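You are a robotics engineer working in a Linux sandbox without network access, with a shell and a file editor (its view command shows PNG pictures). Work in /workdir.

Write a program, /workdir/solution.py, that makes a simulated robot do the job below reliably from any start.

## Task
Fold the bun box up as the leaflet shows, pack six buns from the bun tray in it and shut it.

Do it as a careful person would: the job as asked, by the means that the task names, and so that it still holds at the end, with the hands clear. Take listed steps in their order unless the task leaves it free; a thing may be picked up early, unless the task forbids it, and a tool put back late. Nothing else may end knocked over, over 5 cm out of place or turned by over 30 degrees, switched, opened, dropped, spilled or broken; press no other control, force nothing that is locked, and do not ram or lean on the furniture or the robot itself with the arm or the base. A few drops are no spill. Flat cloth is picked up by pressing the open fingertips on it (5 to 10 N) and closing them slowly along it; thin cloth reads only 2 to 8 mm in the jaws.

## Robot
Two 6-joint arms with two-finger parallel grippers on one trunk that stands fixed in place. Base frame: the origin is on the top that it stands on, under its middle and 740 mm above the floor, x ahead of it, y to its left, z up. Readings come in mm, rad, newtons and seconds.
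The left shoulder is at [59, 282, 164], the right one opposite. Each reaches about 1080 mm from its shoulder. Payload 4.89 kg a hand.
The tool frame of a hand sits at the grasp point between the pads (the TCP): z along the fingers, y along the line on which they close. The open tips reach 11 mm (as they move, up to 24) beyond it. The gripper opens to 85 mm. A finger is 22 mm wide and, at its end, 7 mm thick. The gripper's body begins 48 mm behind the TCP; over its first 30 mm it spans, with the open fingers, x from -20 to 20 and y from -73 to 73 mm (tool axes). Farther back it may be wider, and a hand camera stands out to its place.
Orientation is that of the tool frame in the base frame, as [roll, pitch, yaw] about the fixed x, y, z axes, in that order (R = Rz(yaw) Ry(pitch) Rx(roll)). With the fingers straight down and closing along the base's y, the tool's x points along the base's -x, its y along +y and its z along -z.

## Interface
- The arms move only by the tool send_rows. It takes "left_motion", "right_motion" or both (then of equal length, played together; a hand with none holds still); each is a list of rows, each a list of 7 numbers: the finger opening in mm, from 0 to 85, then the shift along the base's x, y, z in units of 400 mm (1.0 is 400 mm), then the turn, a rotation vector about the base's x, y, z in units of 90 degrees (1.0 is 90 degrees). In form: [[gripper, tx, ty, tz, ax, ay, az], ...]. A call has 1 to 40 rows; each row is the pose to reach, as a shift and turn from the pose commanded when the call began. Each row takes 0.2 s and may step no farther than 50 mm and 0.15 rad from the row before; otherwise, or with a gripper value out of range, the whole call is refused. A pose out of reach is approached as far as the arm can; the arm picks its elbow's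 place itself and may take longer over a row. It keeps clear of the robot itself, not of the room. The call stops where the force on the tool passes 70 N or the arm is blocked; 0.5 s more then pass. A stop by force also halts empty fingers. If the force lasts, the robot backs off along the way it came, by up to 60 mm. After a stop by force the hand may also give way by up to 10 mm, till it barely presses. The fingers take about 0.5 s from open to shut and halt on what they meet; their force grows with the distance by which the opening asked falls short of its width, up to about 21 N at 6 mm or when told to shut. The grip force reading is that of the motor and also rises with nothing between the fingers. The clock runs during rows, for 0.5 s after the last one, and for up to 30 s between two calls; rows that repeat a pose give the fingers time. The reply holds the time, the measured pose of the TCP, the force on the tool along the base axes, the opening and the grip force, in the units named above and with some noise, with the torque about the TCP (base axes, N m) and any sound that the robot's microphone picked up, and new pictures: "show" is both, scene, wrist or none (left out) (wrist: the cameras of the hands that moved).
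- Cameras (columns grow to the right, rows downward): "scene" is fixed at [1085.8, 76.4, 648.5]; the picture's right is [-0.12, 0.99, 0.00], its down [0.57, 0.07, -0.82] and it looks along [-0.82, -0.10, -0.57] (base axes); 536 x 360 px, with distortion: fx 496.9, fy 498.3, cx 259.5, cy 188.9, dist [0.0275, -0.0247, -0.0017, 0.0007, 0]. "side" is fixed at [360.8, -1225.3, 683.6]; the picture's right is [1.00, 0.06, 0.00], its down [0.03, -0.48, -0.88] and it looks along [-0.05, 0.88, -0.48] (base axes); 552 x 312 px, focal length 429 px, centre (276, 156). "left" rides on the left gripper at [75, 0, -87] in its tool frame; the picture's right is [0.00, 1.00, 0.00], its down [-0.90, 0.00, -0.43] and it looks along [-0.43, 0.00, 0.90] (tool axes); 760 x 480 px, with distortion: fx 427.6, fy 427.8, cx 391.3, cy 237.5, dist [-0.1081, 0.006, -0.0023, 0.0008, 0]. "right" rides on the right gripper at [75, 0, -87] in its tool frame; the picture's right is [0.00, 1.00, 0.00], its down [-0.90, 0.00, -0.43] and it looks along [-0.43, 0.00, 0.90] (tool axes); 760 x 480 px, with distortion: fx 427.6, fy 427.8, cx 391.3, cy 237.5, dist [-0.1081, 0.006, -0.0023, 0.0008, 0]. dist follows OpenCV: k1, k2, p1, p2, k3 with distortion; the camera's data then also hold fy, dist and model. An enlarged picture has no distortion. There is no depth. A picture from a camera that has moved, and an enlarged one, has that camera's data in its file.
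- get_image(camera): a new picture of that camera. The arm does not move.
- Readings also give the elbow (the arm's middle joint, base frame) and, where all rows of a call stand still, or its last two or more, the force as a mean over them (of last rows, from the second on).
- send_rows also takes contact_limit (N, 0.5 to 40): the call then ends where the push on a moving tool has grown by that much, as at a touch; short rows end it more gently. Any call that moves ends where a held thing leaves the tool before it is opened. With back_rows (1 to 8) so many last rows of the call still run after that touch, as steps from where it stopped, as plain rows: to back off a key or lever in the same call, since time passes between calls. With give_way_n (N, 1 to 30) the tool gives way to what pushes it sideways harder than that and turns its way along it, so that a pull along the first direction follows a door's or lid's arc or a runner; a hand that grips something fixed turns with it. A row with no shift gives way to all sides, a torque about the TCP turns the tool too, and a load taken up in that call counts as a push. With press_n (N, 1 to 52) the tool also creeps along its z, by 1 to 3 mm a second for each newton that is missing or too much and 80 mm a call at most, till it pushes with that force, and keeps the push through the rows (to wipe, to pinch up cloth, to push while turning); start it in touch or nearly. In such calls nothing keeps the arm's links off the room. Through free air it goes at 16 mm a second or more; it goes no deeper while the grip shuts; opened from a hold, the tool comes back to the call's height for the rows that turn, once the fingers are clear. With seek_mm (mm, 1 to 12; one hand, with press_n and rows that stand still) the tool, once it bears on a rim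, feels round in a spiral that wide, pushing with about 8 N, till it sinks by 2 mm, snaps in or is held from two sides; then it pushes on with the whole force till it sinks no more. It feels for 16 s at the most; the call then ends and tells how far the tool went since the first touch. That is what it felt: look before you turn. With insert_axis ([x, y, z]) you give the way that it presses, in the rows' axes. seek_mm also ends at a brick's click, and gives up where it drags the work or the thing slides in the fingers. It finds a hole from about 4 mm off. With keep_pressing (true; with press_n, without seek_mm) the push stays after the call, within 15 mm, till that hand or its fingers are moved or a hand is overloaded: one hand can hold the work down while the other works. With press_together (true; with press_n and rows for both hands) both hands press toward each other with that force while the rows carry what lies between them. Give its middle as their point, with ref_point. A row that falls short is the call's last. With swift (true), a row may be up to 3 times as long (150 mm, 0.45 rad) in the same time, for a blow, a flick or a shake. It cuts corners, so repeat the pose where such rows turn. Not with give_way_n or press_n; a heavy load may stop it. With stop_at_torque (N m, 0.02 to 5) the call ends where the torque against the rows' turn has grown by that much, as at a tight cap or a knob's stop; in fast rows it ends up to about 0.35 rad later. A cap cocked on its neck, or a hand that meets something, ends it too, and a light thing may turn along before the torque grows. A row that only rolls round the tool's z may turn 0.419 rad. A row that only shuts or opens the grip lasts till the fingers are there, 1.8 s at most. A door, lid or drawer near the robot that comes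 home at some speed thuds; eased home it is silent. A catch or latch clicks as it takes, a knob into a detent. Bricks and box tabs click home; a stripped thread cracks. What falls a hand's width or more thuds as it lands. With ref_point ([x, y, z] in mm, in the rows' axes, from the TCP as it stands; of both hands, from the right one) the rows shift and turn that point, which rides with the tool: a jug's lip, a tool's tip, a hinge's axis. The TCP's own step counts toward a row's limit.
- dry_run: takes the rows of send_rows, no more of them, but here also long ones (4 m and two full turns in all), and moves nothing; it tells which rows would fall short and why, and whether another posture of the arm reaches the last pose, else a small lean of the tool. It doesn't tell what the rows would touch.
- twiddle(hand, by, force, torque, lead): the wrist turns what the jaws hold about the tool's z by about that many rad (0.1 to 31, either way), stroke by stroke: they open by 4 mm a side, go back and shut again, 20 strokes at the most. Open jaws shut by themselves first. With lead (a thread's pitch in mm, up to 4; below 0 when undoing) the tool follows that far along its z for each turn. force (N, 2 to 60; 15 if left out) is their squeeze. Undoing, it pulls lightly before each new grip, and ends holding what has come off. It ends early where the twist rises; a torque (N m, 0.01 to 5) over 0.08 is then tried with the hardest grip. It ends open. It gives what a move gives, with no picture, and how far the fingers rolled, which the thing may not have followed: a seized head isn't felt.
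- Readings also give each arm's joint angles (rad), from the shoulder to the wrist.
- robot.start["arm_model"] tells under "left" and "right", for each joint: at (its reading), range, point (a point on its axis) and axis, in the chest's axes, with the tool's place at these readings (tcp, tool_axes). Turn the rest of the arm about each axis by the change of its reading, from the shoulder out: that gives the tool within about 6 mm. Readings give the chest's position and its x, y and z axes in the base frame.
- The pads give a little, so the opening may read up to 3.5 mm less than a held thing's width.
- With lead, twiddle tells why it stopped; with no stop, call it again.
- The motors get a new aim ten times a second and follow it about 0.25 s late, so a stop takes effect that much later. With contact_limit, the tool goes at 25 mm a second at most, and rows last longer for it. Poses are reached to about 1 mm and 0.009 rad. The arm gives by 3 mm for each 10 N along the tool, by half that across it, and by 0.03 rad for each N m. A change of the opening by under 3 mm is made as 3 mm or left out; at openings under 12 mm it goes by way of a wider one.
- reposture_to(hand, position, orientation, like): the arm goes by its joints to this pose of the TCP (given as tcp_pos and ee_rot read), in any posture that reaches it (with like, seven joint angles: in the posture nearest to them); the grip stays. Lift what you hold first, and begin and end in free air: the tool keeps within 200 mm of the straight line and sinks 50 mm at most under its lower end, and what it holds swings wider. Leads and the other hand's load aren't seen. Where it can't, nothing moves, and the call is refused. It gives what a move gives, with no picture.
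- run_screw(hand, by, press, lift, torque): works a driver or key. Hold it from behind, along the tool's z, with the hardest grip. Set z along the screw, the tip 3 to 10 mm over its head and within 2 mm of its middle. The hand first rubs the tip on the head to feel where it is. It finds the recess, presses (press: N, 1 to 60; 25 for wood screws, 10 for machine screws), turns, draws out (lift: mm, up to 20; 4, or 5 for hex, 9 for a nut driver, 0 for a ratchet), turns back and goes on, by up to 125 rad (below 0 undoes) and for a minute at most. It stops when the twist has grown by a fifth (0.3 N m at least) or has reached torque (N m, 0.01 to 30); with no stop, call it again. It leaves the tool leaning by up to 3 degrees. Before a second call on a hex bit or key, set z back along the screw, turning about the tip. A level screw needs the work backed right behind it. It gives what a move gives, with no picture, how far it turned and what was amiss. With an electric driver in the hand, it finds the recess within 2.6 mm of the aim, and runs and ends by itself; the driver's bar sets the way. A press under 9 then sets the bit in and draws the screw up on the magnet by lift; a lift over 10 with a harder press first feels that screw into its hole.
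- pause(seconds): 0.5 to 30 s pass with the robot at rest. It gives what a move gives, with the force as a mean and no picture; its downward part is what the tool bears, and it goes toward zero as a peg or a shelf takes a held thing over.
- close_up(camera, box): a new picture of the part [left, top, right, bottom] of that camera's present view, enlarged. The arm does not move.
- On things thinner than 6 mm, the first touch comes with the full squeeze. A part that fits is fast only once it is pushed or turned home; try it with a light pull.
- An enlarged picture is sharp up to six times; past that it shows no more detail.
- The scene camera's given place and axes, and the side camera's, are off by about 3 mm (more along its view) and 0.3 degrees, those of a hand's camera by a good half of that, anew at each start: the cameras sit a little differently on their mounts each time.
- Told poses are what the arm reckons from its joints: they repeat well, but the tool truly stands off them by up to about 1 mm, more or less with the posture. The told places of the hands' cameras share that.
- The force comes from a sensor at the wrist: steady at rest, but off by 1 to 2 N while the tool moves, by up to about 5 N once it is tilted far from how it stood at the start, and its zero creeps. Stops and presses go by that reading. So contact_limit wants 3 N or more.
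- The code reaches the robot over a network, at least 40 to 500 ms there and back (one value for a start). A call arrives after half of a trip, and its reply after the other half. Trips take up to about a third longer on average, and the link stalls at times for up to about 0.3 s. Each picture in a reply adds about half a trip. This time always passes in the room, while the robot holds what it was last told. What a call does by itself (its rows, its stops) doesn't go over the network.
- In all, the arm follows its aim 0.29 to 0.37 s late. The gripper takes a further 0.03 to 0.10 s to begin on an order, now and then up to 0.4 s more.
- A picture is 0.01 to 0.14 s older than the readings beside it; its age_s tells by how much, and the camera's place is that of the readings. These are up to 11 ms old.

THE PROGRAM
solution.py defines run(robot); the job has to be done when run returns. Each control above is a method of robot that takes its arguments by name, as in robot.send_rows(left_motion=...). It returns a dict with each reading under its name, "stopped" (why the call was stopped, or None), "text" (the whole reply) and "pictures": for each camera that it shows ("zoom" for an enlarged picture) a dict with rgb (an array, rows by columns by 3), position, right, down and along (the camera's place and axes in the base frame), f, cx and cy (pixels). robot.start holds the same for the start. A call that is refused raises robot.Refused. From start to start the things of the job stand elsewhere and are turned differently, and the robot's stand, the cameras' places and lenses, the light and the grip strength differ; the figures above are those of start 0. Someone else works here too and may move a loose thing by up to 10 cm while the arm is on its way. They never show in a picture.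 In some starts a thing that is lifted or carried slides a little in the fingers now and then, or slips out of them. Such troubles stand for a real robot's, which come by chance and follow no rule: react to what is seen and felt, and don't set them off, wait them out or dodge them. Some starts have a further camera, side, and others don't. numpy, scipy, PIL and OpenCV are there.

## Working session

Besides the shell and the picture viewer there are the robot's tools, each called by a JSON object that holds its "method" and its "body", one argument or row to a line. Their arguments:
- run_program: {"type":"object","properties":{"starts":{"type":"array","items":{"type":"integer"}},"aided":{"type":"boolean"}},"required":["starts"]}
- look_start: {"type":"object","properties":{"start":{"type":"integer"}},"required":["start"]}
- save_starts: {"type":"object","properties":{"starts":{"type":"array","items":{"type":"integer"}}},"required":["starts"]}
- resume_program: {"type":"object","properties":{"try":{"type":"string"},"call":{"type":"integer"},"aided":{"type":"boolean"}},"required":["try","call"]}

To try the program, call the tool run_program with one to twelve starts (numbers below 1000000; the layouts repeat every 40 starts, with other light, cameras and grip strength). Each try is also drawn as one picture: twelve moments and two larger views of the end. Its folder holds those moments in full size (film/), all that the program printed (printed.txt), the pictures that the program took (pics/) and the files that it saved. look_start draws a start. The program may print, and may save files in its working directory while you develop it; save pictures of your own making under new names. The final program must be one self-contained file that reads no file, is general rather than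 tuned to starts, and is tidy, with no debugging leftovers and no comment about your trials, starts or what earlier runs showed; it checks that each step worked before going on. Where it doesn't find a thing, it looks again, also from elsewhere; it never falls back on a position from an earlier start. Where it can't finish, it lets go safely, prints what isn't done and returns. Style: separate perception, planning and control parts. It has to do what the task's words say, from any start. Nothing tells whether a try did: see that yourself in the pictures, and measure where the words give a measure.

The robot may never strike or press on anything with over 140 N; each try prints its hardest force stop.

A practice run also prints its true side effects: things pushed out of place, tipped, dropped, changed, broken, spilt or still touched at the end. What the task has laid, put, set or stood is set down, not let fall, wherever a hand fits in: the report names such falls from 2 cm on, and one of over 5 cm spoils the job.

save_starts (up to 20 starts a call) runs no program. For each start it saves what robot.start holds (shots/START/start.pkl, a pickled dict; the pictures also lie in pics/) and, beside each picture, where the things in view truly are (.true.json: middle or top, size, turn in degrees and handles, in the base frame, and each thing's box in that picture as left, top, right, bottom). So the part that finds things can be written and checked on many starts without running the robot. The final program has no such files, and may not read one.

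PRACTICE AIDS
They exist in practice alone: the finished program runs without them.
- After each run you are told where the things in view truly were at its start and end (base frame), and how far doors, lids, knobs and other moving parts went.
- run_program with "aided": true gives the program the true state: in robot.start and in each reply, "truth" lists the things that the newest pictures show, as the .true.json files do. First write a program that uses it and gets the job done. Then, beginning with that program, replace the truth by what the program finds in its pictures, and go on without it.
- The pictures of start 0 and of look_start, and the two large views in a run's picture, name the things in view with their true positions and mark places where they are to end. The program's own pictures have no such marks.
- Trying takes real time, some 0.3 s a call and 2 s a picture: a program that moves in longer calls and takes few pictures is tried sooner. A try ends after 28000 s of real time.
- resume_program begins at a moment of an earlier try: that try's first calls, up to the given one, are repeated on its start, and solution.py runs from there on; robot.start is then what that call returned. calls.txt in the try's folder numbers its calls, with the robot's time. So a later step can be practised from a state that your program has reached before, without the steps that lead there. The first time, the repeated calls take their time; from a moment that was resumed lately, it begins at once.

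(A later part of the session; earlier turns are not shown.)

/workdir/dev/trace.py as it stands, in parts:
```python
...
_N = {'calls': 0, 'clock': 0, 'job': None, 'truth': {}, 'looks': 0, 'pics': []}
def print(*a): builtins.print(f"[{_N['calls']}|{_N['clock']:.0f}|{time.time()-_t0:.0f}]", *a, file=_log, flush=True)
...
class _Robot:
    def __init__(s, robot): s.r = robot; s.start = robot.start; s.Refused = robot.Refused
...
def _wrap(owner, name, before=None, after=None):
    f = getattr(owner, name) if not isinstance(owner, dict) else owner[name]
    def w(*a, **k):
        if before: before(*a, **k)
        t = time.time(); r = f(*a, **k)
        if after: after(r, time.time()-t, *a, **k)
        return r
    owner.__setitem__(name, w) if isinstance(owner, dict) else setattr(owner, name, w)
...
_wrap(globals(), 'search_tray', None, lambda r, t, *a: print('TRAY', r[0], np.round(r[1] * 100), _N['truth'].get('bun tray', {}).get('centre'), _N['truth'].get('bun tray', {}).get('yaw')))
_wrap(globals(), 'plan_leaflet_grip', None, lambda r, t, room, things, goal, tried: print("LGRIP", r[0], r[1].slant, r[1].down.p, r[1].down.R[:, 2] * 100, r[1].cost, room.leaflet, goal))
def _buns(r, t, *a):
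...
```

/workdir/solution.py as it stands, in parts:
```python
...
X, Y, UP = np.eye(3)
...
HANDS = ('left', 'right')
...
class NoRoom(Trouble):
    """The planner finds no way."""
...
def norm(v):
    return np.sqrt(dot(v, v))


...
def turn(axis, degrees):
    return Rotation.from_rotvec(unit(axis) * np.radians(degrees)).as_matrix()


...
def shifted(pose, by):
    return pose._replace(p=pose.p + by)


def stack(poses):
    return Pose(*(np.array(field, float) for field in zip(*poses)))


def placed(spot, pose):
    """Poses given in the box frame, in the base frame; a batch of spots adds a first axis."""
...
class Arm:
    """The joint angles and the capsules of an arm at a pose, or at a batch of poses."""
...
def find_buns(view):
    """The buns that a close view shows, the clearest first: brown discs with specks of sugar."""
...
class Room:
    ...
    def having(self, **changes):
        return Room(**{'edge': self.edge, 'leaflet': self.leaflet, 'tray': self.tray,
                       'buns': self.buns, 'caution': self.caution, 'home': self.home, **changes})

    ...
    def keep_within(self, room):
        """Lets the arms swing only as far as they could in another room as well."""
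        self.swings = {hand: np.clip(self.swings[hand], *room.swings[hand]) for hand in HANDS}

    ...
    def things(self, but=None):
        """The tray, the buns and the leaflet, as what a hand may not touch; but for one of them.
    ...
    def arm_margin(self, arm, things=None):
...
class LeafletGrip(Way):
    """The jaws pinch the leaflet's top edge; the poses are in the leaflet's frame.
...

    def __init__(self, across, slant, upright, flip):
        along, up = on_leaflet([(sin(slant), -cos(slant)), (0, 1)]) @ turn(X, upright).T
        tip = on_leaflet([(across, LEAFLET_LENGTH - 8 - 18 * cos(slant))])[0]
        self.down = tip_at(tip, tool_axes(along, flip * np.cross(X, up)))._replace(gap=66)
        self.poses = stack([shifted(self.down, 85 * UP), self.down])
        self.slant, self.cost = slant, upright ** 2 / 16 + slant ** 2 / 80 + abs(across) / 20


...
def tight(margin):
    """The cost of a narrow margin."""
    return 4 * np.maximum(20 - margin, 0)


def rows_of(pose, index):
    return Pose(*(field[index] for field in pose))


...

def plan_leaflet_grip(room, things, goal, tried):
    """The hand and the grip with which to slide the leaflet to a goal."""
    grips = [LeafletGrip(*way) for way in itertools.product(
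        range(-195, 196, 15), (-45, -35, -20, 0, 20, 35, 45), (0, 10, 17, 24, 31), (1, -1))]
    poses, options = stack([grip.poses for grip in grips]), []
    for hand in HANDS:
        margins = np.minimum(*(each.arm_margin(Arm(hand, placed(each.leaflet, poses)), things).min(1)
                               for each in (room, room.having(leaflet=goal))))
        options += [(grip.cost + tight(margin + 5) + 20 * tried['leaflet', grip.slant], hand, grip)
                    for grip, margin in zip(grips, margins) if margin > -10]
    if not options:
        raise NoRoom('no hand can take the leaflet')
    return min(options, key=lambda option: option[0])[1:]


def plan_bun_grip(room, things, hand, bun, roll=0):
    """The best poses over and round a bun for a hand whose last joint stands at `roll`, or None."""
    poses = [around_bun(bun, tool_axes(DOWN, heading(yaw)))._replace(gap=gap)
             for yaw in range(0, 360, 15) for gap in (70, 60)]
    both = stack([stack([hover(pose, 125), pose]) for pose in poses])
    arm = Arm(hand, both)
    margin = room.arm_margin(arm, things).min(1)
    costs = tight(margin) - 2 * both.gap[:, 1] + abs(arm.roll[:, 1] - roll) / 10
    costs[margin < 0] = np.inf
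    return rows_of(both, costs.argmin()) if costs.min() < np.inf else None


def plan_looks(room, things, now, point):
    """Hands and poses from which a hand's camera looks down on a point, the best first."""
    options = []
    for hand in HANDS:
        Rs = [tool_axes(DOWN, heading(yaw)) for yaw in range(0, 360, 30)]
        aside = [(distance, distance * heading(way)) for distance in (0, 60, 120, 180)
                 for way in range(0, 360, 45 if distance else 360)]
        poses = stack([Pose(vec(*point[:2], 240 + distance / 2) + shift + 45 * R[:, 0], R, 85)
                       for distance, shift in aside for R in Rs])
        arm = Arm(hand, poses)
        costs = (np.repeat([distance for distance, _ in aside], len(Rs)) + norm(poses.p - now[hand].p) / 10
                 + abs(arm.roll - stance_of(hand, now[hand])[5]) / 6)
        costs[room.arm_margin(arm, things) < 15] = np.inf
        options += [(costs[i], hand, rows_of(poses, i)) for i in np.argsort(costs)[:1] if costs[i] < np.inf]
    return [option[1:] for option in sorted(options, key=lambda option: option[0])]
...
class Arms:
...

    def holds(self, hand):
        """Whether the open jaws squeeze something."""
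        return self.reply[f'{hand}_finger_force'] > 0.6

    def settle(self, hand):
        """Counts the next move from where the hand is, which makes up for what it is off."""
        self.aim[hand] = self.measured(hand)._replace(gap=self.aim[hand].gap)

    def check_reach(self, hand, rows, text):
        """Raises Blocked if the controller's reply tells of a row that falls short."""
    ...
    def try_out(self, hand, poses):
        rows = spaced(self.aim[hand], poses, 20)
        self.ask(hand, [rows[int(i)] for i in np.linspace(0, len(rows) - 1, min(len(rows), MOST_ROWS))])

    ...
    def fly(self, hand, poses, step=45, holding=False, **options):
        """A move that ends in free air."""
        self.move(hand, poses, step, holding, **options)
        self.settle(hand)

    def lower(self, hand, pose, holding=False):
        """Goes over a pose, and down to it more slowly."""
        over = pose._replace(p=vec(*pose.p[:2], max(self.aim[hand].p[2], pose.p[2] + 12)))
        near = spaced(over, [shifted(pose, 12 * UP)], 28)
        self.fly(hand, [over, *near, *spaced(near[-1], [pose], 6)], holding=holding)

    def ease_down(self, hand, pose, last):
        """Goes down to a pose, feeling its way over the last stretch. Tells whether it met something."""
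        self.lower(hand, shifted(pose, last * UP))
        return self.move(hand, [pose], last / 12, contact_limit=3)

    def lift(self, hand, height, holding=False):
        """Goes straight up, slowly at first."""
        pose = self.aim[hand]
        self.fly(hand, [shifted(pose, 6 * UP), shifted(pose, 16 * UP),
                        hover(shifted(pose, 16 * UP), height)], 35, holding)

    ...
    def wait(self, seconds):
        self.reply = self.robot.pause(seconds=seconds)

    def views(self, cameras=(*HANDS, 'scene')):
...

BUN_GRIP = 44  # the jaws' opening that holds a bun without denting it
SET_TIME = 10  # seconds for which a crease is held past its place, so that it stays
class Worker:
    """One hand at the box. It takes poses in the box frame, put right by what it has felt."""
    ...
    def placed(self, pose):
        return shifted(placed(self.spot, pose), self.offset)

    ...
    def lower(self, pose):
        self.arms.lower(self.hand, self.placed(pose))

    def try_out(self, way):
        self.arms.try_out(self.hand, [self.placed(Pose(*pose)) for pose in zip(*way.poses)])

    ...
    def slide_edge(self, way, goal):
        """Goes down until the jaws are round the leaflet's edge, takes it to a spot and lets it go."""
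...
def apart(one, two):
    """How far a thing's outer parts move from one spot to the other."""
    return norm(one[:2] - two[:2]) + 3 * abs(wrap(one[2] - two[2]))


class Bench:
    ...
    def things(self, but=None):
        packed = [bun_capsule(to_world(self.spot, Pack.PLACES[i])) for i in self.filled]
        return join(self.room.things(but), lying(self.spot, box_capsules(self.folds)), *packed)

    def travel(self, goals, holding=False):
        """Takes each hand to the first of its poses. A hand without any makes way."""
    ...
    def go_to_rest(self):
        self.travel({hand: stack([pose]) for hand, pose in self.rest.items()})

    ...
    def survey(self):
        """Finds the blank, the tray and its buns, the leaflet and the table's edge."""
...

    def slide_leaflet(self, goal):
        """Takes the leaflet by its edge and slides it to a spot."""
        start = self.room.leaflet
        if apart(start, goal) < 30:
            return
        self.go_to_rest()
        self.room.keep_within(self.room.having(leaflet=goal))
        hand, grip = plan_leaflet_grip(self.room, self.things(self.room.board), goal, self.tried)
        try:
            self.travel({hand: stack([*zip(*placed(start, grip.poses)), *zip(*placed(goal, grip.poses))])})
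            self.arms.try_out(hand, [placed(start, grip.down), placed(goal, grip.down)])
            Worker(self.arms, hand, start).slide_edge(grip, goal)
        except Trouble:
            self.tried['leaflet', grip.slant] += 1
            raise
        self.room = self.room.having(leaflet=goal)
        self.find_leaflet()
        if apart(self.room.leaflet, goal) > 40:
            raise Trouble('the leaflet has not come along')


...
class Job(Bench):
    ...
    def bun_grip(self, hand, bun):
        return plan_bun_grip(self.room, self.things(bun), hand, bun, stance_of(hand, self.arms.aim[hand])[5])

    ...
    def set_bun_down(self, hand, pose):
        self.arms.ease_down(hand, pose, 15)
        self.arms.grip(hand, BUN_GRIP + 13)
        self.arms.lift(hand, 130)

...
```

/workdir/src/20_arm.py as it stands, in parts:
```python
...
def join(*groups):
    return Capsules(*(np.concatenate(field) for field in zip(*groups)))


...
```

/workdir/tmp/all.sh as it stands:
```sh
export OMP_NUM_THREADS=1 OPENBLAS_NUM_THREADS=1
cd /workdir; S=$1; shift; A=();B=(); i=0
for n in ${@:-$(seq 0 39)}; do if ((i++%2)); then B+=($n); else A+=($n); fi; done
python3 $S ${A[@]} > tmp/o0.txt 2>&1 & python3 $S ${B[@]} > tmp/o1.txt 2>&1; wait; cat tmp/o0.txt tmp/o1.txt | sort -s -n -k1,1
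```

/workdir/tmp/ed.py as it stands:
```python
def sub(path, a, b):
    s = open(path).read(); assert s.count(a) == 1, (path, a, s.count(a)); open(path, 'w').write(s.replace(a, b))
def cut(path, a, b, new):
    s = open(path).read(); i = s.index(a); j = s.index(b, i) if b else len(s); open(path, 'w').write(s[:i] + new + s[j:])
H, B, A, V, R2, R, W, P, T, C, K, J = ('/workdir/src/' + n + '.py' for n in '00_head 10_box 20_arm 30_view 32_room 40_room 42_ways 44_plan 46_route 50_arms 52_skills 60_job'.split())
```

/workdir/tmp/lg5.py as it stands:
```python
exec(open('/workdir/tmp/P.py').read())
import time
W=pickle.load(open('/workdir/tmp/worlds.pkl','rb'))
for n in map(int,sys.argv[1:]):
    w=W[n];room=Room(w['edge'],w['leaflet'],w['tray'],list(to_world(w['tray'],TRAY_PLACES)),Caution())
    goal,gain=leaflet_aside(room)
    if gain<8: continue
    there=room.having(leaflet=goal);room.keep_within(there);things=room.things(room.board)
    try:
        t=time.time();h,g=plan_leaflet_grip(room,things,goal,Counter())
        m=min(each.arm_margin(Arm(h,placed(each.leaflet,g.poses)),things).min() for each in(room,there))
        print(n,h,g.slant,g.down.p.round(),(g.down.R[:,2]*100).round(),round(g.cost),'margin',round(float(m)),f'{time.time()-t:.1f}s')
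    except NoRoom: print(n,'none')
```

```bash
cd /workdir; ./sum 061; python3 - <<'E'
import glob,re,collections
T=collections.defaultdict(list)
for d in sorted(glob.glob('/workdir/runs/061_start*')):
    rows=collections.defaultdict(list)
    for l in open(d+'/log.txt'):
        if 'BUNX' in l:
            w=l.split('BUNX')[1].split()
            rows[w[0]+w[1][0]].append(w[5]+('!!' if w[6].endswith('!') else ''))
            T[tuple(w[2:5])].append((w[5].endswith('!') or w[6].endswith('!'),float(w[6].split('/')[0]),float(w[6].split('/')[1]),float(w[6].split('/')[2].strip('!'))))
    if d[-3:] in('244','245','268','264','261'):
      for k,v in rows.items(): print(d[-3:],k,' '.join(f"{'/'.join(x.split('/')[:2])+'!'*x.count('!'):11s}" for x in v))
import numpy as np
for k,v in T.items():
    v=np.array(v);print(k,len(v),'jit',int(v[:,0].sum()),'gap',v[:,1].mean().round(1),'force',np.percentile(v[:,2],(0,10,50,90,100)).round(1),'Fz',np.percentile(v[:,3],(10,50,90)).round(1))
E
grep -h "LGRIP\|slide_edge\|LEAFLET" runs/061_start{249,247,256}/log.txt | sed -E 's/O \[[^]]*\]//' | cut -c1-170
```

```text
== start241 [243|403|691] END LEAFx2@15
== start244 [263|398|666] END 
== start245 [249|430|738] END LEAFx2@15
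== start247 [338|571|997] END LEAF@15 [no way for arms.]@15 LEAF@34 [no way for arms.]@34 LEAF@53 [no way for arms.]@53 LEAF@72 [no way for arms.]@72 LEAF@91 [no way for arms.]@91 LEAFx2@110
== start249 [245|464|790] END LEAFx2@15
== start251 [243|496|812] END LEAFx2@15
== start254 [243|398|688] END LEAFx2@15
== start256 [243|455|733] END LEAFx2@15
== start259 [245|416|666] END LEAFx2@15
== start261 [263|485|838] END 
== start264 [241|453|755] END LEAFx2@15
== start268 [241|378|660] END LEAFx2@15
244 0r 47.6/1.4!   48.8/0.1!   46.4/1.7    48.5/0.4!   46.4/1.3    42.8/4.7    43.2/4.0    44.9/2.7    44.9/2.2   
244 1r 45.6/2.5    48.8/0.1!   46.8/1.2    46.4/1.6    47.6/1.3!   44.9/2.4    44.9/2.2    42.8/3.3    42.3/4.1   
244 2r 46.4/2.9    47.9/0.6!   47.6/1.3    46.8/1.1    47.6/1.5    44.9/6.5!!! 44.9/1.3    44.9/1.2!   42.8/2.1   
244 3r 47.9/1.2!   48.5/1.4!   47.6/2.0    46.8/2.0    46.4/1.7    43.2/3.6    43.2/3.3    44.9/2.5    44.9/2.3   
244 4r 47.3/1.5    47.6/1.7!   48.8/0.5!   46.8/1.5    47.3/1.2    45.2/2.3    45.6/5.0!   42.8/4.4    45.6/4.3!  
244 5r 46.4/2.2    46.8/2.4    49.1/1.5!   46.8/1.4    46.1/2.0    45.2/3.0    42.0/4.8    44.9/2.0    44.9/2.9   
245 0r 47.4/2.3    47.4/1.6    47.7/2.3    47.7/1.5!   47.7/1.4    45.1/2.5    44.2/3.5    44.8/2.3    46.1/6.0!!!
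245 1r 49.6/1.0    47.4/1.7    47.4/1.3    47.7/1.4    46.1/1.3    44.8/2.3    44.5/2.3    45.1/2.4    44.8/3.0   
245 2r 48.0/2.2    45.4/2.9    46.4/2.4    47.7/1.5    47.4/1.7!   45.1/2.4    44.2/3.0    44.8/2.6    44.8/2.9!  
245 3r 47.7/1.7    47.7/1.9    48.0/1.7    47.7/2.2    48.0/0.7!   44.8/2.7    45.1/2.3    44.8/2.2    44.8/2.5!  
261 0r 50.8/1.4    46.1/2.4    48.5/1.3!!! 47.9/1.4!   49.1/0.0!   44.9/3.2    44.0/0.9    44.0/0.1    44.4/0.6   
261 1r 46.1/3.4    50.0/0.3!!! 47.9/2.6    46.1/3.1    47.3/1.9    45.6/8.2!   45.2/4.2!!! 47.3/8.7!!! 46.8/6.6!!!
261 2r 50.0/1.0!!! 50.0/0.9!   49.1/4.3!   49.6/1.0!   48.8/2.2!!! 47.6/2.0!!! 44.9/1.5    42.8/4.3    45.6/2.9!  
261 3r 49.1/4.6!   50.0/0.6!!! 46.1/3.1    48.5/2.3!   49.6/0.8!!! 46.1/5.7!!! 46.4/3.9!!! 45.2/2.8    45.6/4.5!  
261 4r 49.6/0.1!!! 47.9/2.1!   49.1/0.3!   46.8/1.9    46.8/1.7    45.2/2.0!!! 44.4/2.9    46.4/3.7!!! 44.9/4.9!!!
261 5r 50.0/0.7!!! 50.0/1.4!   49.1/4.3!   47.3/2.1    49.1/3.1!!! 45.2/4.5!   43.5/3.6    47.3/1.5!!! 42.8/4.7   
264 0r 47.7/2.0    47.7/1.8    48.0/1.9    47.7/1.7    48.0/2.1    45.3/4.3    45.0/3.9    45.6/3.9    45.6/4.0   
264 1r 46.8/2.0    47.1/1.0    47.7/1.3!   47.7/0.8    47.7/0.2!   45.3/3.5!   41.9/3.4    44.3/1.7    45.0/1.2   
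264 2r 47.1/2.0    47.1/2.5    47.7/2.6    47.7/1.8!   48.0/1.3!   45.3/3.1    45.3/2.8    45.0/2.2    45.0/2.6!  
264 3r 47.1/2.4    47.1/2.0    47.7/2.1    48.7/0.3!!! 47.1/1.9!   45.0/2.4    44.3/1.5!   44.3/1.4    45.0/1.2   
268 0r 46.8/2.1    47.6/1.6!   46.4/2.8    47.6/1.7    47.2/1.2    44.9/3.2    45.6/1.8!   45.2/0.2!   44.9/1.3   
268 1r 46.4/2.3    47.6/1.9!   46.0/1.5    47.2/0.8    47.6/1.5    46.0/10.1!  42.9/2.9    44.5/2.1    43.7/2.5   
268 2r 47.2/2.7    46.8/2.5    46.8/2.3    46.0/2.8    47.6/1.8    45.2/9.1!   44.1/3.3    42.9/4.3    44.1/2.8   
268 3r 46.8/1.4    46.4/1.4    47.6/0.8    46.8/1.9    47.2/1.2    45.2/2.4    47.2/0.1!   46.0/1.3!   43.7/1.2   
('17', '47', '1') 52 jit 8 gap 47.4 force [0.1 1.1 1.9 2.6 5.5] Fz [0.8 1.6 2.9]
('13.5', '47', '1') 52 jit 17 gap 47.5 force [0.  0.7 1.8 2.5 4.4] Fz [-0.2  1.   2. ]
('17', '47', '0') 52 jit 11 gap 47.4 force [ 0.   1.   1.6  2.3 22.7] Fz [-0.6  1.   2.1]
('13.5', '47', '0') 52 jit 11 gap 47.4 force [0.1 0.9 1.6 2.2 3.9] Fz [-0.1  1.   2. ]
('10', '47', '0') 52 jit 19 gap 47.5 force [0.  0.5 1.5 2.1 5.5] Fz [-0.4  0.9  2.1]
('17', '44', '0') 52 jit 11 gap 45.0 force [0.1 1.4 2.7 3.8 4.2] Fz [0.5 1.8 2.7]
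('13.5', '44', '1') 52 jit 13 gap 44.7 force [0.  1.3 2.7 4.2 5.3] Fz [0.1 1.7 2.7]
('10', '44', '0') 52 jit 9 gap 44.9 force [0.  1.1 2.6 4.1 7.9] Fz [-0.3  1.4  2.6]
('13.5', '44', '0') 52 jit 15 gap 44.9 force [0.1 1.1 2.4 3.3 8.4] Fz [-0.3  1.1  2.3]
[11|10|71] LEAFLET [-160.9  169.7   43.7] 0.5 27.1s
[15|37|110] LGRIP right 35 [-178.8  129.1  264.4] [ 57.4   4.3 -81.8] 83.625 [-160.9  169.7   43.7] [-236.7   97.1   43.7]
[21|57|128]    slide_leaflet/slide_edge r 17 [-57.5 545.3 264.1] F [0.1, 0.5, 0.4]  g 66.0 0.0  
[22|59|130]    slide_edge/grip r 3 [-57.7 544.4 265.7] F [0.3, 0.9, 3.7]  g 18.0 34.0  
[23|63|134]    slide_leaflet/slide_edge r 15 [-160.9  558.4  266. ] F [0.8, 2.0, 5.7]  g 17.5 33.8  
[24|65|136]    slide_edge/grip r 3 [-161.   557.3  267.1] F [-0.1, 0.9, 0.6]  g 66.0 0.0  right hand out of reach, approached as far as the arm can: row 1 (row 1: the arm
[25|67|138]    slide_leaflet/slide_edge r 5 [-162.1  558.5  349.2] F [0.1, 1.0, 0.0]  g 66.0 0.1  
[42|92|167] LEAFLET [-211.1   90.6   44.5] 0.5 1.2s
[46|103|177] LGRIP right 35 [-178.8  129.1  264.4] [ 57.4   4.3 -81.8] 83.625 [-211.1   90.6   44.5] [-160.9  169.7   43.7]
[52|121|193]    slide_leaflet/slide_edge r 17 [-153.1  531.6  264.5] F [-0.1, 0.3, 0.5]  g 66.0 0.2  
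[53|123|195]    slide_edge/grip r 3 [-152.7  531.4  266.3] F [0.9, 1.3, 3.6]  g 17.5 34.0  
[54|127|199]    slide_leaflet/slide_edge r 13 [-59.7 543.6 266.5] F [-1.6, -0.9, 4.6]  g 16.8 34.1  
[55|129|202]    slide_edge/grip r 3 [-59.5 543.5 266.9] F [-0.5, 0.5, -0.2]  g 66.0 0.1  right hand out of reach, approached as far as the arm can: row 1 (row 1: the arm 
[56|131|204]    slide_leaflet/slide_edge r 5 [-58.1 544.3 350.2] F [0.1, 0.7, 0.0]  g 66.0 0.1  
[75|166|260] LEAFLET [-153.   148.    44.5] 0.5 1.1s
[11|10|68] LEAFLET [-161.6  115.7   36.5] 0.6 27.1s
[15|35|99] LGRIP right -20 [158.2 128.  265.4] [-34.2   4.9 -93.8] 72.5625 [-161.6  115.7   36.5] [-246.    53.2   36.5]
[30|50|119] LEAFLET [-161.2  115.3   36.2] 0.6 1.0s
[34|61|128] LGRIP right -35 [103.8 129.1 264.4] [-57.4   4.3 -81.8] 79.875 [-161.2  115.3   36.2] [-246.    53.2   36.5]
[49|76|153] LEAFLET [-161.5  115.6   36.5] 0.6 2.4s
[53|87|162] LGRIP right -20 [158.2 128.  265.4] [-34.2   4.9 -93.8] 72.5625 [-161.5  115.6   36.5] [-246.    53.2   36.5]
[68|102|184] LEAFLET [-161.5  115.6   36.5] 0.6 1.1s
[72|114|195] LGRIP right -45 [ 77.  130.2 263.5] [-70.7   3.7 -70.6] 88.375 [-161.5  115.6   36.5] [-246.    53.2   36.5]
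[87|128|225] LEAFLET [-161.1  116.    36.4] 0.6 1.4s
[91|139|237] LGRIP right -35 [103.8 129.1 264.4] [-57.4   4.3 -81.8] 79.875 [-161.1  116.    36.4] [-246.    53.2   36.5]
[106|154|270] LEAFLET [-162.2  115.6   36.3] 0.6 1.1s
[110|165|283] LGRIP right 35 [-148.8  129.1  264.4] [ 57.4   4.3 -81.8] 82.125 [-162.2  115.6   36.3] [-246.    53.2   36.5]
[116|188|313]    slide_leaflet/slide_edge r 18 [-430.3  435.3  264.1] F [0.2, 0.5, -0.7]  g 65.9 0.1  
[117|190|317]    slide_edge/grip r 3 [-430.3  435.1  264.9] F [0.2, 0.5, 1.9]  g 18.1 25.1  
[118|194|324]    slide_leaflet/slide_edge r 15 [-533.   417.7  265. ] F [1.1, 1.5, 2.7]  g 18.1 24.9  
[119|196|326]    slide_edge/grip r 3 [-534.   417.7  264.2] F [-0.3, 0.5, -0.8]  g 65.9 0.1  
[120|198|329]    slide_leaflet/slide_edge r 5 [-534.2  417.4  349. ] F [0.1, 0.0, -1.4]  g 65.9 0.0  
[137|221|379] LEAFLET [-236.1   47.1   37.8] 0.6 0.9s
[141|232|394] LGRIP right 45 [-137.   130.2  263.5] [ 70.7   3.7 -70.6] 91.375 [-236.1   47.1   37.8] [-161.6  115.7   36.5]
[147|248|419]    slide_leaflet/slide_edge r 17 [-518.4  406.9  263.9] F [-0.6, 0.8, -0.9]  g 65.9 0.0  
[148|250|422]    slide_edge/grip r 3 [-518.4  406.6  264.3] F [-0.4, 0.4, 1.1]  g 18.1 24.7  
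[149|254|429]    slide_leaflet/slide_edge r 15 [-419.3  436.3  264.5] F [-2.1, -0.3, 2.2]  g 17.8 24.2  
[150|256|433]    slide_edge/grip r 3 [-418.8  437.1  264.4] F [-0.4, 0.3, -1.0]  g 66.2 0.1  
[151|258|436]    slide_leaflet/slide_edge r 5 [-418.7  436.8  348.9] F [-0.2, 0.3, -1.3]  g 66.2 0.1  
[168|284|484] LEAFLET [-154.2  104.6   36.5] 0.6 0.9s
[11|10|67] LEAFLET [-179.2  182.    43.4] 0.5 24.3s
[15|36|107] LGRIP right 45 [-137.   134.3  263.2] [ 70.7 -13.5 -69.4] 49.375 [-179.2  182.    43.4] [-255.5  109.8   43.4]
[21|60|126]    slide_leaflet/slide_edge r 17 [-106.5  545.4  263.2] F [0.7, 0.3, -0.8]  g 66.0 0.1  
[22|62|128]    slide_edge/grip r 3 [-106.3  545.   263.9] F [1.6, 0.2, 1.6]  g 10.9 30.5  
[23|66|131]    slide_leaflet/slide_edge r 15 [-209.6  526.7  264. ] F [1.8, 1.9, 3.6]  g 10.9 31.1  
[24|68|133]    slide_edge/grip r 3 [-210.   526.6  263.8] F [1.1, 0.7, -0.9]  g 66.3 0.1  
[25|70|135]    slide_leaflet/slide_edge r 5 [-210.5  527.3  348. ] F [0.4, 0.7, -1.8]  g 66.3 0.0  
[42|94|164] LEAFLET [-245.3  105.3   45. ] 0.5 1.1s
[46|105|175] LGRIP right 35 [-178.8  133.9  264.1] [ 57.4 -15.6 -80.4] 41.625 [-245.3  105.3   45. ] [-179.2  182.    43.4]
[52|122|190]    slide_leaflet/slide_edge r 17 [-248.1  504.2  264.7] F [1.2, 0.5, -0.5]  g 66.3 0.1  
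[53|124|192]    slide_edge/grip r 3 [-248.   503.6  265.4] F [0.6, 0.5, 2.5]  g 10.9 30.9  
[54|128|197]    slide_leaflet/slide_edge r 15 [-148.3  536.5  265. ] F [-1.3, -1.7, 4.2]  g 10.6 30.4  
[55|131|200]    slide_edge/grip r 3 [-147.8  535.5  265.4] F [0.3, 0.1, -1.2]  g 65.7 0.1  
[56|133|202]    slide_leaflet/slide_edge r 5 [-148.1  537.3  348.9] F [-0.2, 0.3, -1.6]  g 65.7 0.1  
[73|163|251] LEAFLET [-169.2  173.5   43.9] 0.5 1.1s
```

```bash
cd /workdir && ./lg 058_start254 368 376 | cut -c1-200; ./lg 058_start256 470 480 | cut -c1-200; grep -h BUNX runs/061_start*/log.txt | awk '{print $8, $9}' | tr ' ' '\n' | awk -F/ '$1>51 || $2>11' | head -20;  python3 - <<'E'
import glob,re,collections
for d in sorted(glob.glob('/workdir/runs/061_start*')):
    R=[l.split('BUNX')[1].split() for l in open(d+'/log.txt') if 'BUNX' in l]
    fm=max(float(x) for x in re.findall(r' g [\d.]+ ([\d.]+)',open(d+'/log.txt').read()))
    print(d[-3:],'jit',sum('!' in w[5]+w[6] for w in R),'of',len(R),'maxforce',fm,'hands',''.join(w[1][0] for w in R[::9]),' '.join(w[6] for w in R[:9]))
E
```

```text
368 lower l 5 [-204.8 135.2 58.1] F [-0.7,-0.3,1.8] g 70.3 0.0 
369 ease_down l 13 [-205.2 135.2 33.9] F [-0.2,-0.6,1.1] g 70.3 0.1 
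370 grip l 3 [-205.3 135.3 34.6] F [-0.5,-0.7,3.3] g 45.9 3.0 
371 lift l 4 [-205.2 134.6 100.] F [-0.9,-0.4,0.8] g 44.8 0.0 r4: the held thing left the tool 
371 Trying again: the left hand: r4: the held thing left the tool; the commanded pose is now the measured one.
372 grip l 3 [-205.2 134.5 99.9] F [-0.6,-0.1,0.8] g 57.0 0.1 
373 lift l 3 [-205.4 134.5 129.9] F [-0.2,-0.5,0.2] g 57.0 0.0 
376 look42 fit [166.9 -184.4 -106.9] share 0.89 sd 2.6 ERR [-3.1 0.6 0.1] tilt 0 0.2s {l wing: 92.6,l be: 87.0,l side: 90.3,lid: 9.4,lid flap: 54.4,back wall: 45.0,l fe: 89.6}
470 lower r 5 [350.6 -224.1 58.9] F [-0.1,0.1,-0.8] g 70.0 0.0 
471 ease_down r 13 [350.4 -224.2 34.] F [0.4,0.4,-0.1] g 70.0 0.0 
472 grip r 3 [350.6 -224.3 34.2] F [-0.1,0.1,1.7] g 45.2 2.7 
473 lift r 4 [349.7 -223.9 99.8] F [0.0,0.4,-1.4] g 45.2 2.6 
475 travel r 17 [322.3 -229.3 100.1] F [0.2,-0.2,-1.0] g 43.9 0.0 r1: the held thing left the tool 
475 Trying again: the right hand: r1: the held thing left the tool; the commanded pose is now the measured one.
476 grip l 3 [527.8 -188.2 219.8] F [-0.2,-0.4,0.1] g 85.1 0.1 
477 grip r 3 [322.1 -229.3 100.] F [0.3,0.2,-1.0] g 56.1 0.0 
478 lift r 3 [321.9 -229.3 129.7] F [0.2,0.3,-1.3] g 56.1 0.1 
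46.4/22.2/0.4
45.2/22.7/0.6
46.6/18.7/-0.7
42.2/22.4/1.5
54.1/0.1/1.2!
241 jit 13 of 36 maxforce 21.0 hands rrrr 46.8/1.4/2.9 47.1/2.2/2.1 48.0/1.4/1.0 47.7/2.0/2.2 46.8/2.0/1.6 44.0/2.1/1.0 45.0/1.5/1.6 45.0/0.9/1.2 45.0/1.7/1.5
244 jit 15 of 54 maxforce 22.7 hands rrrrrr 47.3/1.1/0.4 47.6/1.1/0.9 46.4/1.7/1.2 46.4/1.3/1.1 46.4/1.5/1.4 42.8/4.1/4.4 43.2/4.3/1.9 44.9/2.7/1.5 44.9/2.3/2.0
245 jit 6 of 36 maxforce 41.0 hands rrrr 47.4/1.6/1.8 47.4/1.9/1.9 47.7/1.9/2.1 47.7/1.8/0.3 47.7/1.7/2.2 45.1/2.3/1.6 44.2/3.4/2.3 44.8/2.9/1.4 45.1/1.2/0.4!
247 jit 4 of 36 maxforce 25.1 hands rrrr 48.1/1.7/1.1 47.7/1.9/0.8 48.1/1.1/0.5 47.4/1.5/0.7 48.1/1.6/1.0 45.1/2.2/1.7 45.9/4.5/-0.8! 45.1/1.9/0.0 45.1/2.7/1.3
249 jit 7 of 36 maxforce 34.1 hands rrrr 46.8/1.4/1.4 46.8/1.8/1.3 47.3/1.7/1.0 47.5/0.5/1.0 47.5/0.7/-0.8 45.1/2.7/0.9 45.1/3.2/2.0 44.9/3.1/1.2 44.9/2.9/2.3
251 jit 4 of 36 maxforce 30.2 hands rrrr 47.6/1.1/0.4 47.6/1.1/0.7 47.6/1.4/-1.7 48.0/1.2/-0.2 47.2/1.1/0.2 45.2/2.9/2.0 44.9/2.7/1.8 45.6/2.5/1.4 45.2/2.3/0.9
254 jit 4 of 36 maxforce 29.1 hands rrrr 47.4/2.2/1.6 48.1/1.9/1.5 47.7/1.8/1.3 47.7/1.4/2.0 48.1/1.7/1.4 45.5/3.3/1.5 44.8/2.1/0.8 45.1/1.8/0.3 44.8/1.7/1.8
256 jit 3 of 36 maxforce 31.1 hands rrrr 47.2/2.3/2.2 47.5/2.2/1.4 47.5/1.8/-0.4 47.9/1.0/-0.1 47.9/1.9/0.0 45.2/3.8/2.7 44.9/2.0/0.0 44.6/2.3/-0.4 44.6/0.9/-0.3
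259 jit 7 of 36 maxforce 33.0 hands rrrr 46.8/2.6/2.5 47.6/2.4/1.2 48.0/1.9/1.2 47.6/2.1/1.8 48.0/2.0/1.2 44.8/4.2/2.0 45.6/2.6/0.5! 44.8/2.7/0.9 44.0/2.8/2.0
261 jit 34 of 54 maxforce 8.7 hands rrrrrr 50.8/1.2/5.6 46.1/2.4/1.8 50.0/0.1/0.4! 47.6/0.9/0.6 46.8/0.9/1.3 44.9/3.2/2.2 44.0/0.8/0.9 44.0/0.1/0.8 44.4/0.6/0.7
264 jit 9 of 36 maxforce 41.1 hands rrrr 47.7/1.7/2.0 47.7/2.4/1.9 48.0/2.5/1.1 47.7/2.2/2.1 48.0/2.7/2.0 45.3/3.8/2.3 45.0/4.2/2.4 45.6/3.7/3.0 45.6/3.2/2.0
268 jit 8 of 36 maxforce 38.9 hands rrrr 46.8/2.0/2.6 47.6/1.5/0.8 46.4/2.3/2.7 47.6/0.8/1.5 47.2/2.0/1.2 44.9/2.7/2.4 44.5/2.0/0.9 44.5/1.1/0.5 44.9/1.9/1.3
```

```bash
cd /workdir/tmp && python3 - <<'E'
from ed import *
cut(P,"def plan_leaflet_grip","def plan_bun_grip",'''def plan_leaflet_grips(room, things, goal, tried):
    """Hands and grips with which to slide the leaflet to a goal, the best first."""
    options = []
    for hand, slant in itertools.product(HANDS, (-45, -35, -20, 0, 20, 35, 45)):
        grips = [LeafletGrip(slant, *way)
                 for way in itertools.product(range(-195, 196, 15), (0, 10, 17, 24, 31), (1, -1))]
        poses = stack([grip.poses for grip in grips])
        margins = np.minimum(*(each.arm_margin(Arm(hand, placed(each.leaflet, poses)), things).min(1)
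                               for each in (room, room.having(leaflet=goal))))
        costs = np.where(margins > -10, tight(margins + 5) + [grip.cost for grip in grips], np.inf)
        options.append((costs.min() + 20 * tried['leaflet', slant], hand, grips[costs.argmin()]))
    return [option[1:] for option in sorted(options, key=lambda option: option[0]) if option[0] < np.inf]


''')
sub(P,"""    options = []
    for hand, slant in itertools.product(HANDS, (-45""","""    options, rooms = [], (room, room.having(leaflet=goal))
    for hand, slant in itertools.product(HANDS, (-45""")
sub(P,"for each in (room, room.having(leaflet=goal))))","for each in rooms))")
sub(W,"def __init__(self, across, slant, upright, flip):","def __init__(self, slant, across, upright, flip):")
cut(J,"    def slide_leaflet","        self.room = self.room.having(leaflet=goal)",'''    def reach_for_leaflet(self, goal):
        """Brings a hand over the leaflet's edge. Gives the hand and its grip."""
        for hand, grip in plan_leaflet_grips(self.room, self.things(self.room.board), goal, self.tried):
            poses = [pose for spot in (self.room.leaflet, goal) for pose in zip(*placed(spot, grip.poses))]
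            with suppress(NoRoom):
                self.travel({hand: stack(poses)})
                return hand, grip
        raise NoRoom('no hand can take the leaflet')

    def slide_leaflet(self, goal):
        """Takes the leaflet by its edge and slides it to a spot."""
        start = self.room.leaflet
        if apart(start, goal) < 30:
            return
        self.go_to_rest()
        self.room.keep_within(self.room.having(leaflet=goal))
        hand, grip = self.reach_for_leaflet(goal)
        try:
            self.arms.try_out(hand, [placed(start, grip.down), placed(goal, grip.down)])
            Worker(self.arms, hand, start).slide_edge(grip, goal)
        except Trouble:
            self.tried['leaflet', grip.slant] += 1
            raise
''')
cut(C,"    def holds(self","    def settle",'''    def holds(self, hand):
        """Whether the open jaws squeeze something. A light grip may read as none for a moment."""
        for _ in range(4):
            if self.reply[f'{hand}_finger_force'] > 0.45:
                return True
            self.wait(0.5)
        return False

''')
sub(K,"BUN_GRIP = 44 ","BUN_GRIP = 48 ")
sub(J,"self.arms.grip(hand, BUN_GRIP + 13)","self.arms.grip(hand, BUN_GRIP + 9)")
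E
cd /workdir; python3 - <<'E'
s=open('dev/trace.py').read()
i=s.index("_wrap(globals(), 'plan_leaflet_grip'");j=s.index('\n',i)
s=s[:i]+"_wrap(Job, 'reach_for_leaflet', None, lambda r, t, j, goal: print('LGRIP', r[0], r[1].slant, r[1].down.p, r[1].down.R[:, 2] * 100, r[1].cost, j.room.leaflet, goal))"+s[j:]
open('dev/trace.py','w').write(s)
E
cat > dev/e31.py <<'E'

def _exp(robot):
    job = Job(robot); job.survey(); A = job.arms
    for n, bun in enumerate(job.room.buns):
        hand = next((h for h in (('right', 'left') if n % 3 else ('left', 'right')) if job.bun_grip(h, bun)), None)
        if not hand: continue
        poses = job.bun_grip(hand, bun)
        try: job.travel({hand: poses})
        except Trouble as t: print('skip', t); continue
        for i in range(5):
            try:
                found = [e for e in find_buns(*A.views([hand])) if norm(e - bun) < 30] if i == 0 or lost else [at]
                if not found: break
                at, lost = found[0], False
                grip = shifted(rows_of(poses, 1), at - bun)
                grip = shifted(grip, grip.R[:, 1] * 1.5 * (-1) ** i + grip.R[:, 0] * 2 * (i % 3 - 1))
                grip = grip._replace(R=turn(UP, (i - 2) * 4) @ grip.R)
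                A.lower(hand, grip); c0 = _N['calls']
                A.grip(hand, BUN_GRIP); out = []
                def note(): out.append(f"{A.reply[hand+'_finger_gap']}/{A.reply[hand+'_finger_force']}/{_N['calls']-c0}")
                note(); held = A.holds(hand); note()
                A.lift(hand, 100, holding=True); note()
                A.fly(hand, [shifted(A.aim[hand], 25 * UP), A.aim[hand]._replace(R=turn(UP, 15) @ A.aim[hand].R), A.aim[hand]], holding=True); note()
                met = A.ease_down(hand, grip._replace(gap=BUN_GRIP), 15); note()
                print('BUNX', n, hand, held, met, round(A.aim[hand].p[2] - grip.p[2], 1), *out)
                A.grip(hand, 66); A.lift(hand, 60)
            except Trouble as t:
                print('Trying', t); lost = True; A.grip(hand, 66); A.fly(hand, [rows_of(poses, 0)])
        A.lift(hand, 130)
    job.go_to_rest()
_run = _exp
E
./mk src/*.py dev/trace.py dev/e31.py; python3 -m py_compile solution.py; sed -i 's/h,g=plan_leaflet_grip(room,things,goal,Counter())/h,g=plan_leaflet_grips(room,things,goal,Counter())[0]/' tmp/lg5.py; bash tmp/all.sh tmp/lg5.py 0 7 9 11
```

```text
0 right 35 [-179.  139.  262.] [ 57. -38. -72.] 24 margin 15 1.4s
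7 right -20 [143. 128. 265.] [-34.   5. -94.] 72 margin 12 1.2s
9 right 35 [-149.  129.  264.] [ 57.   4. -82.] 82 margin -5 1.4s
11 right 20 [-203.  131.  265.] [ 34.  -7. -94.] 51 margin 12 1.5s
```

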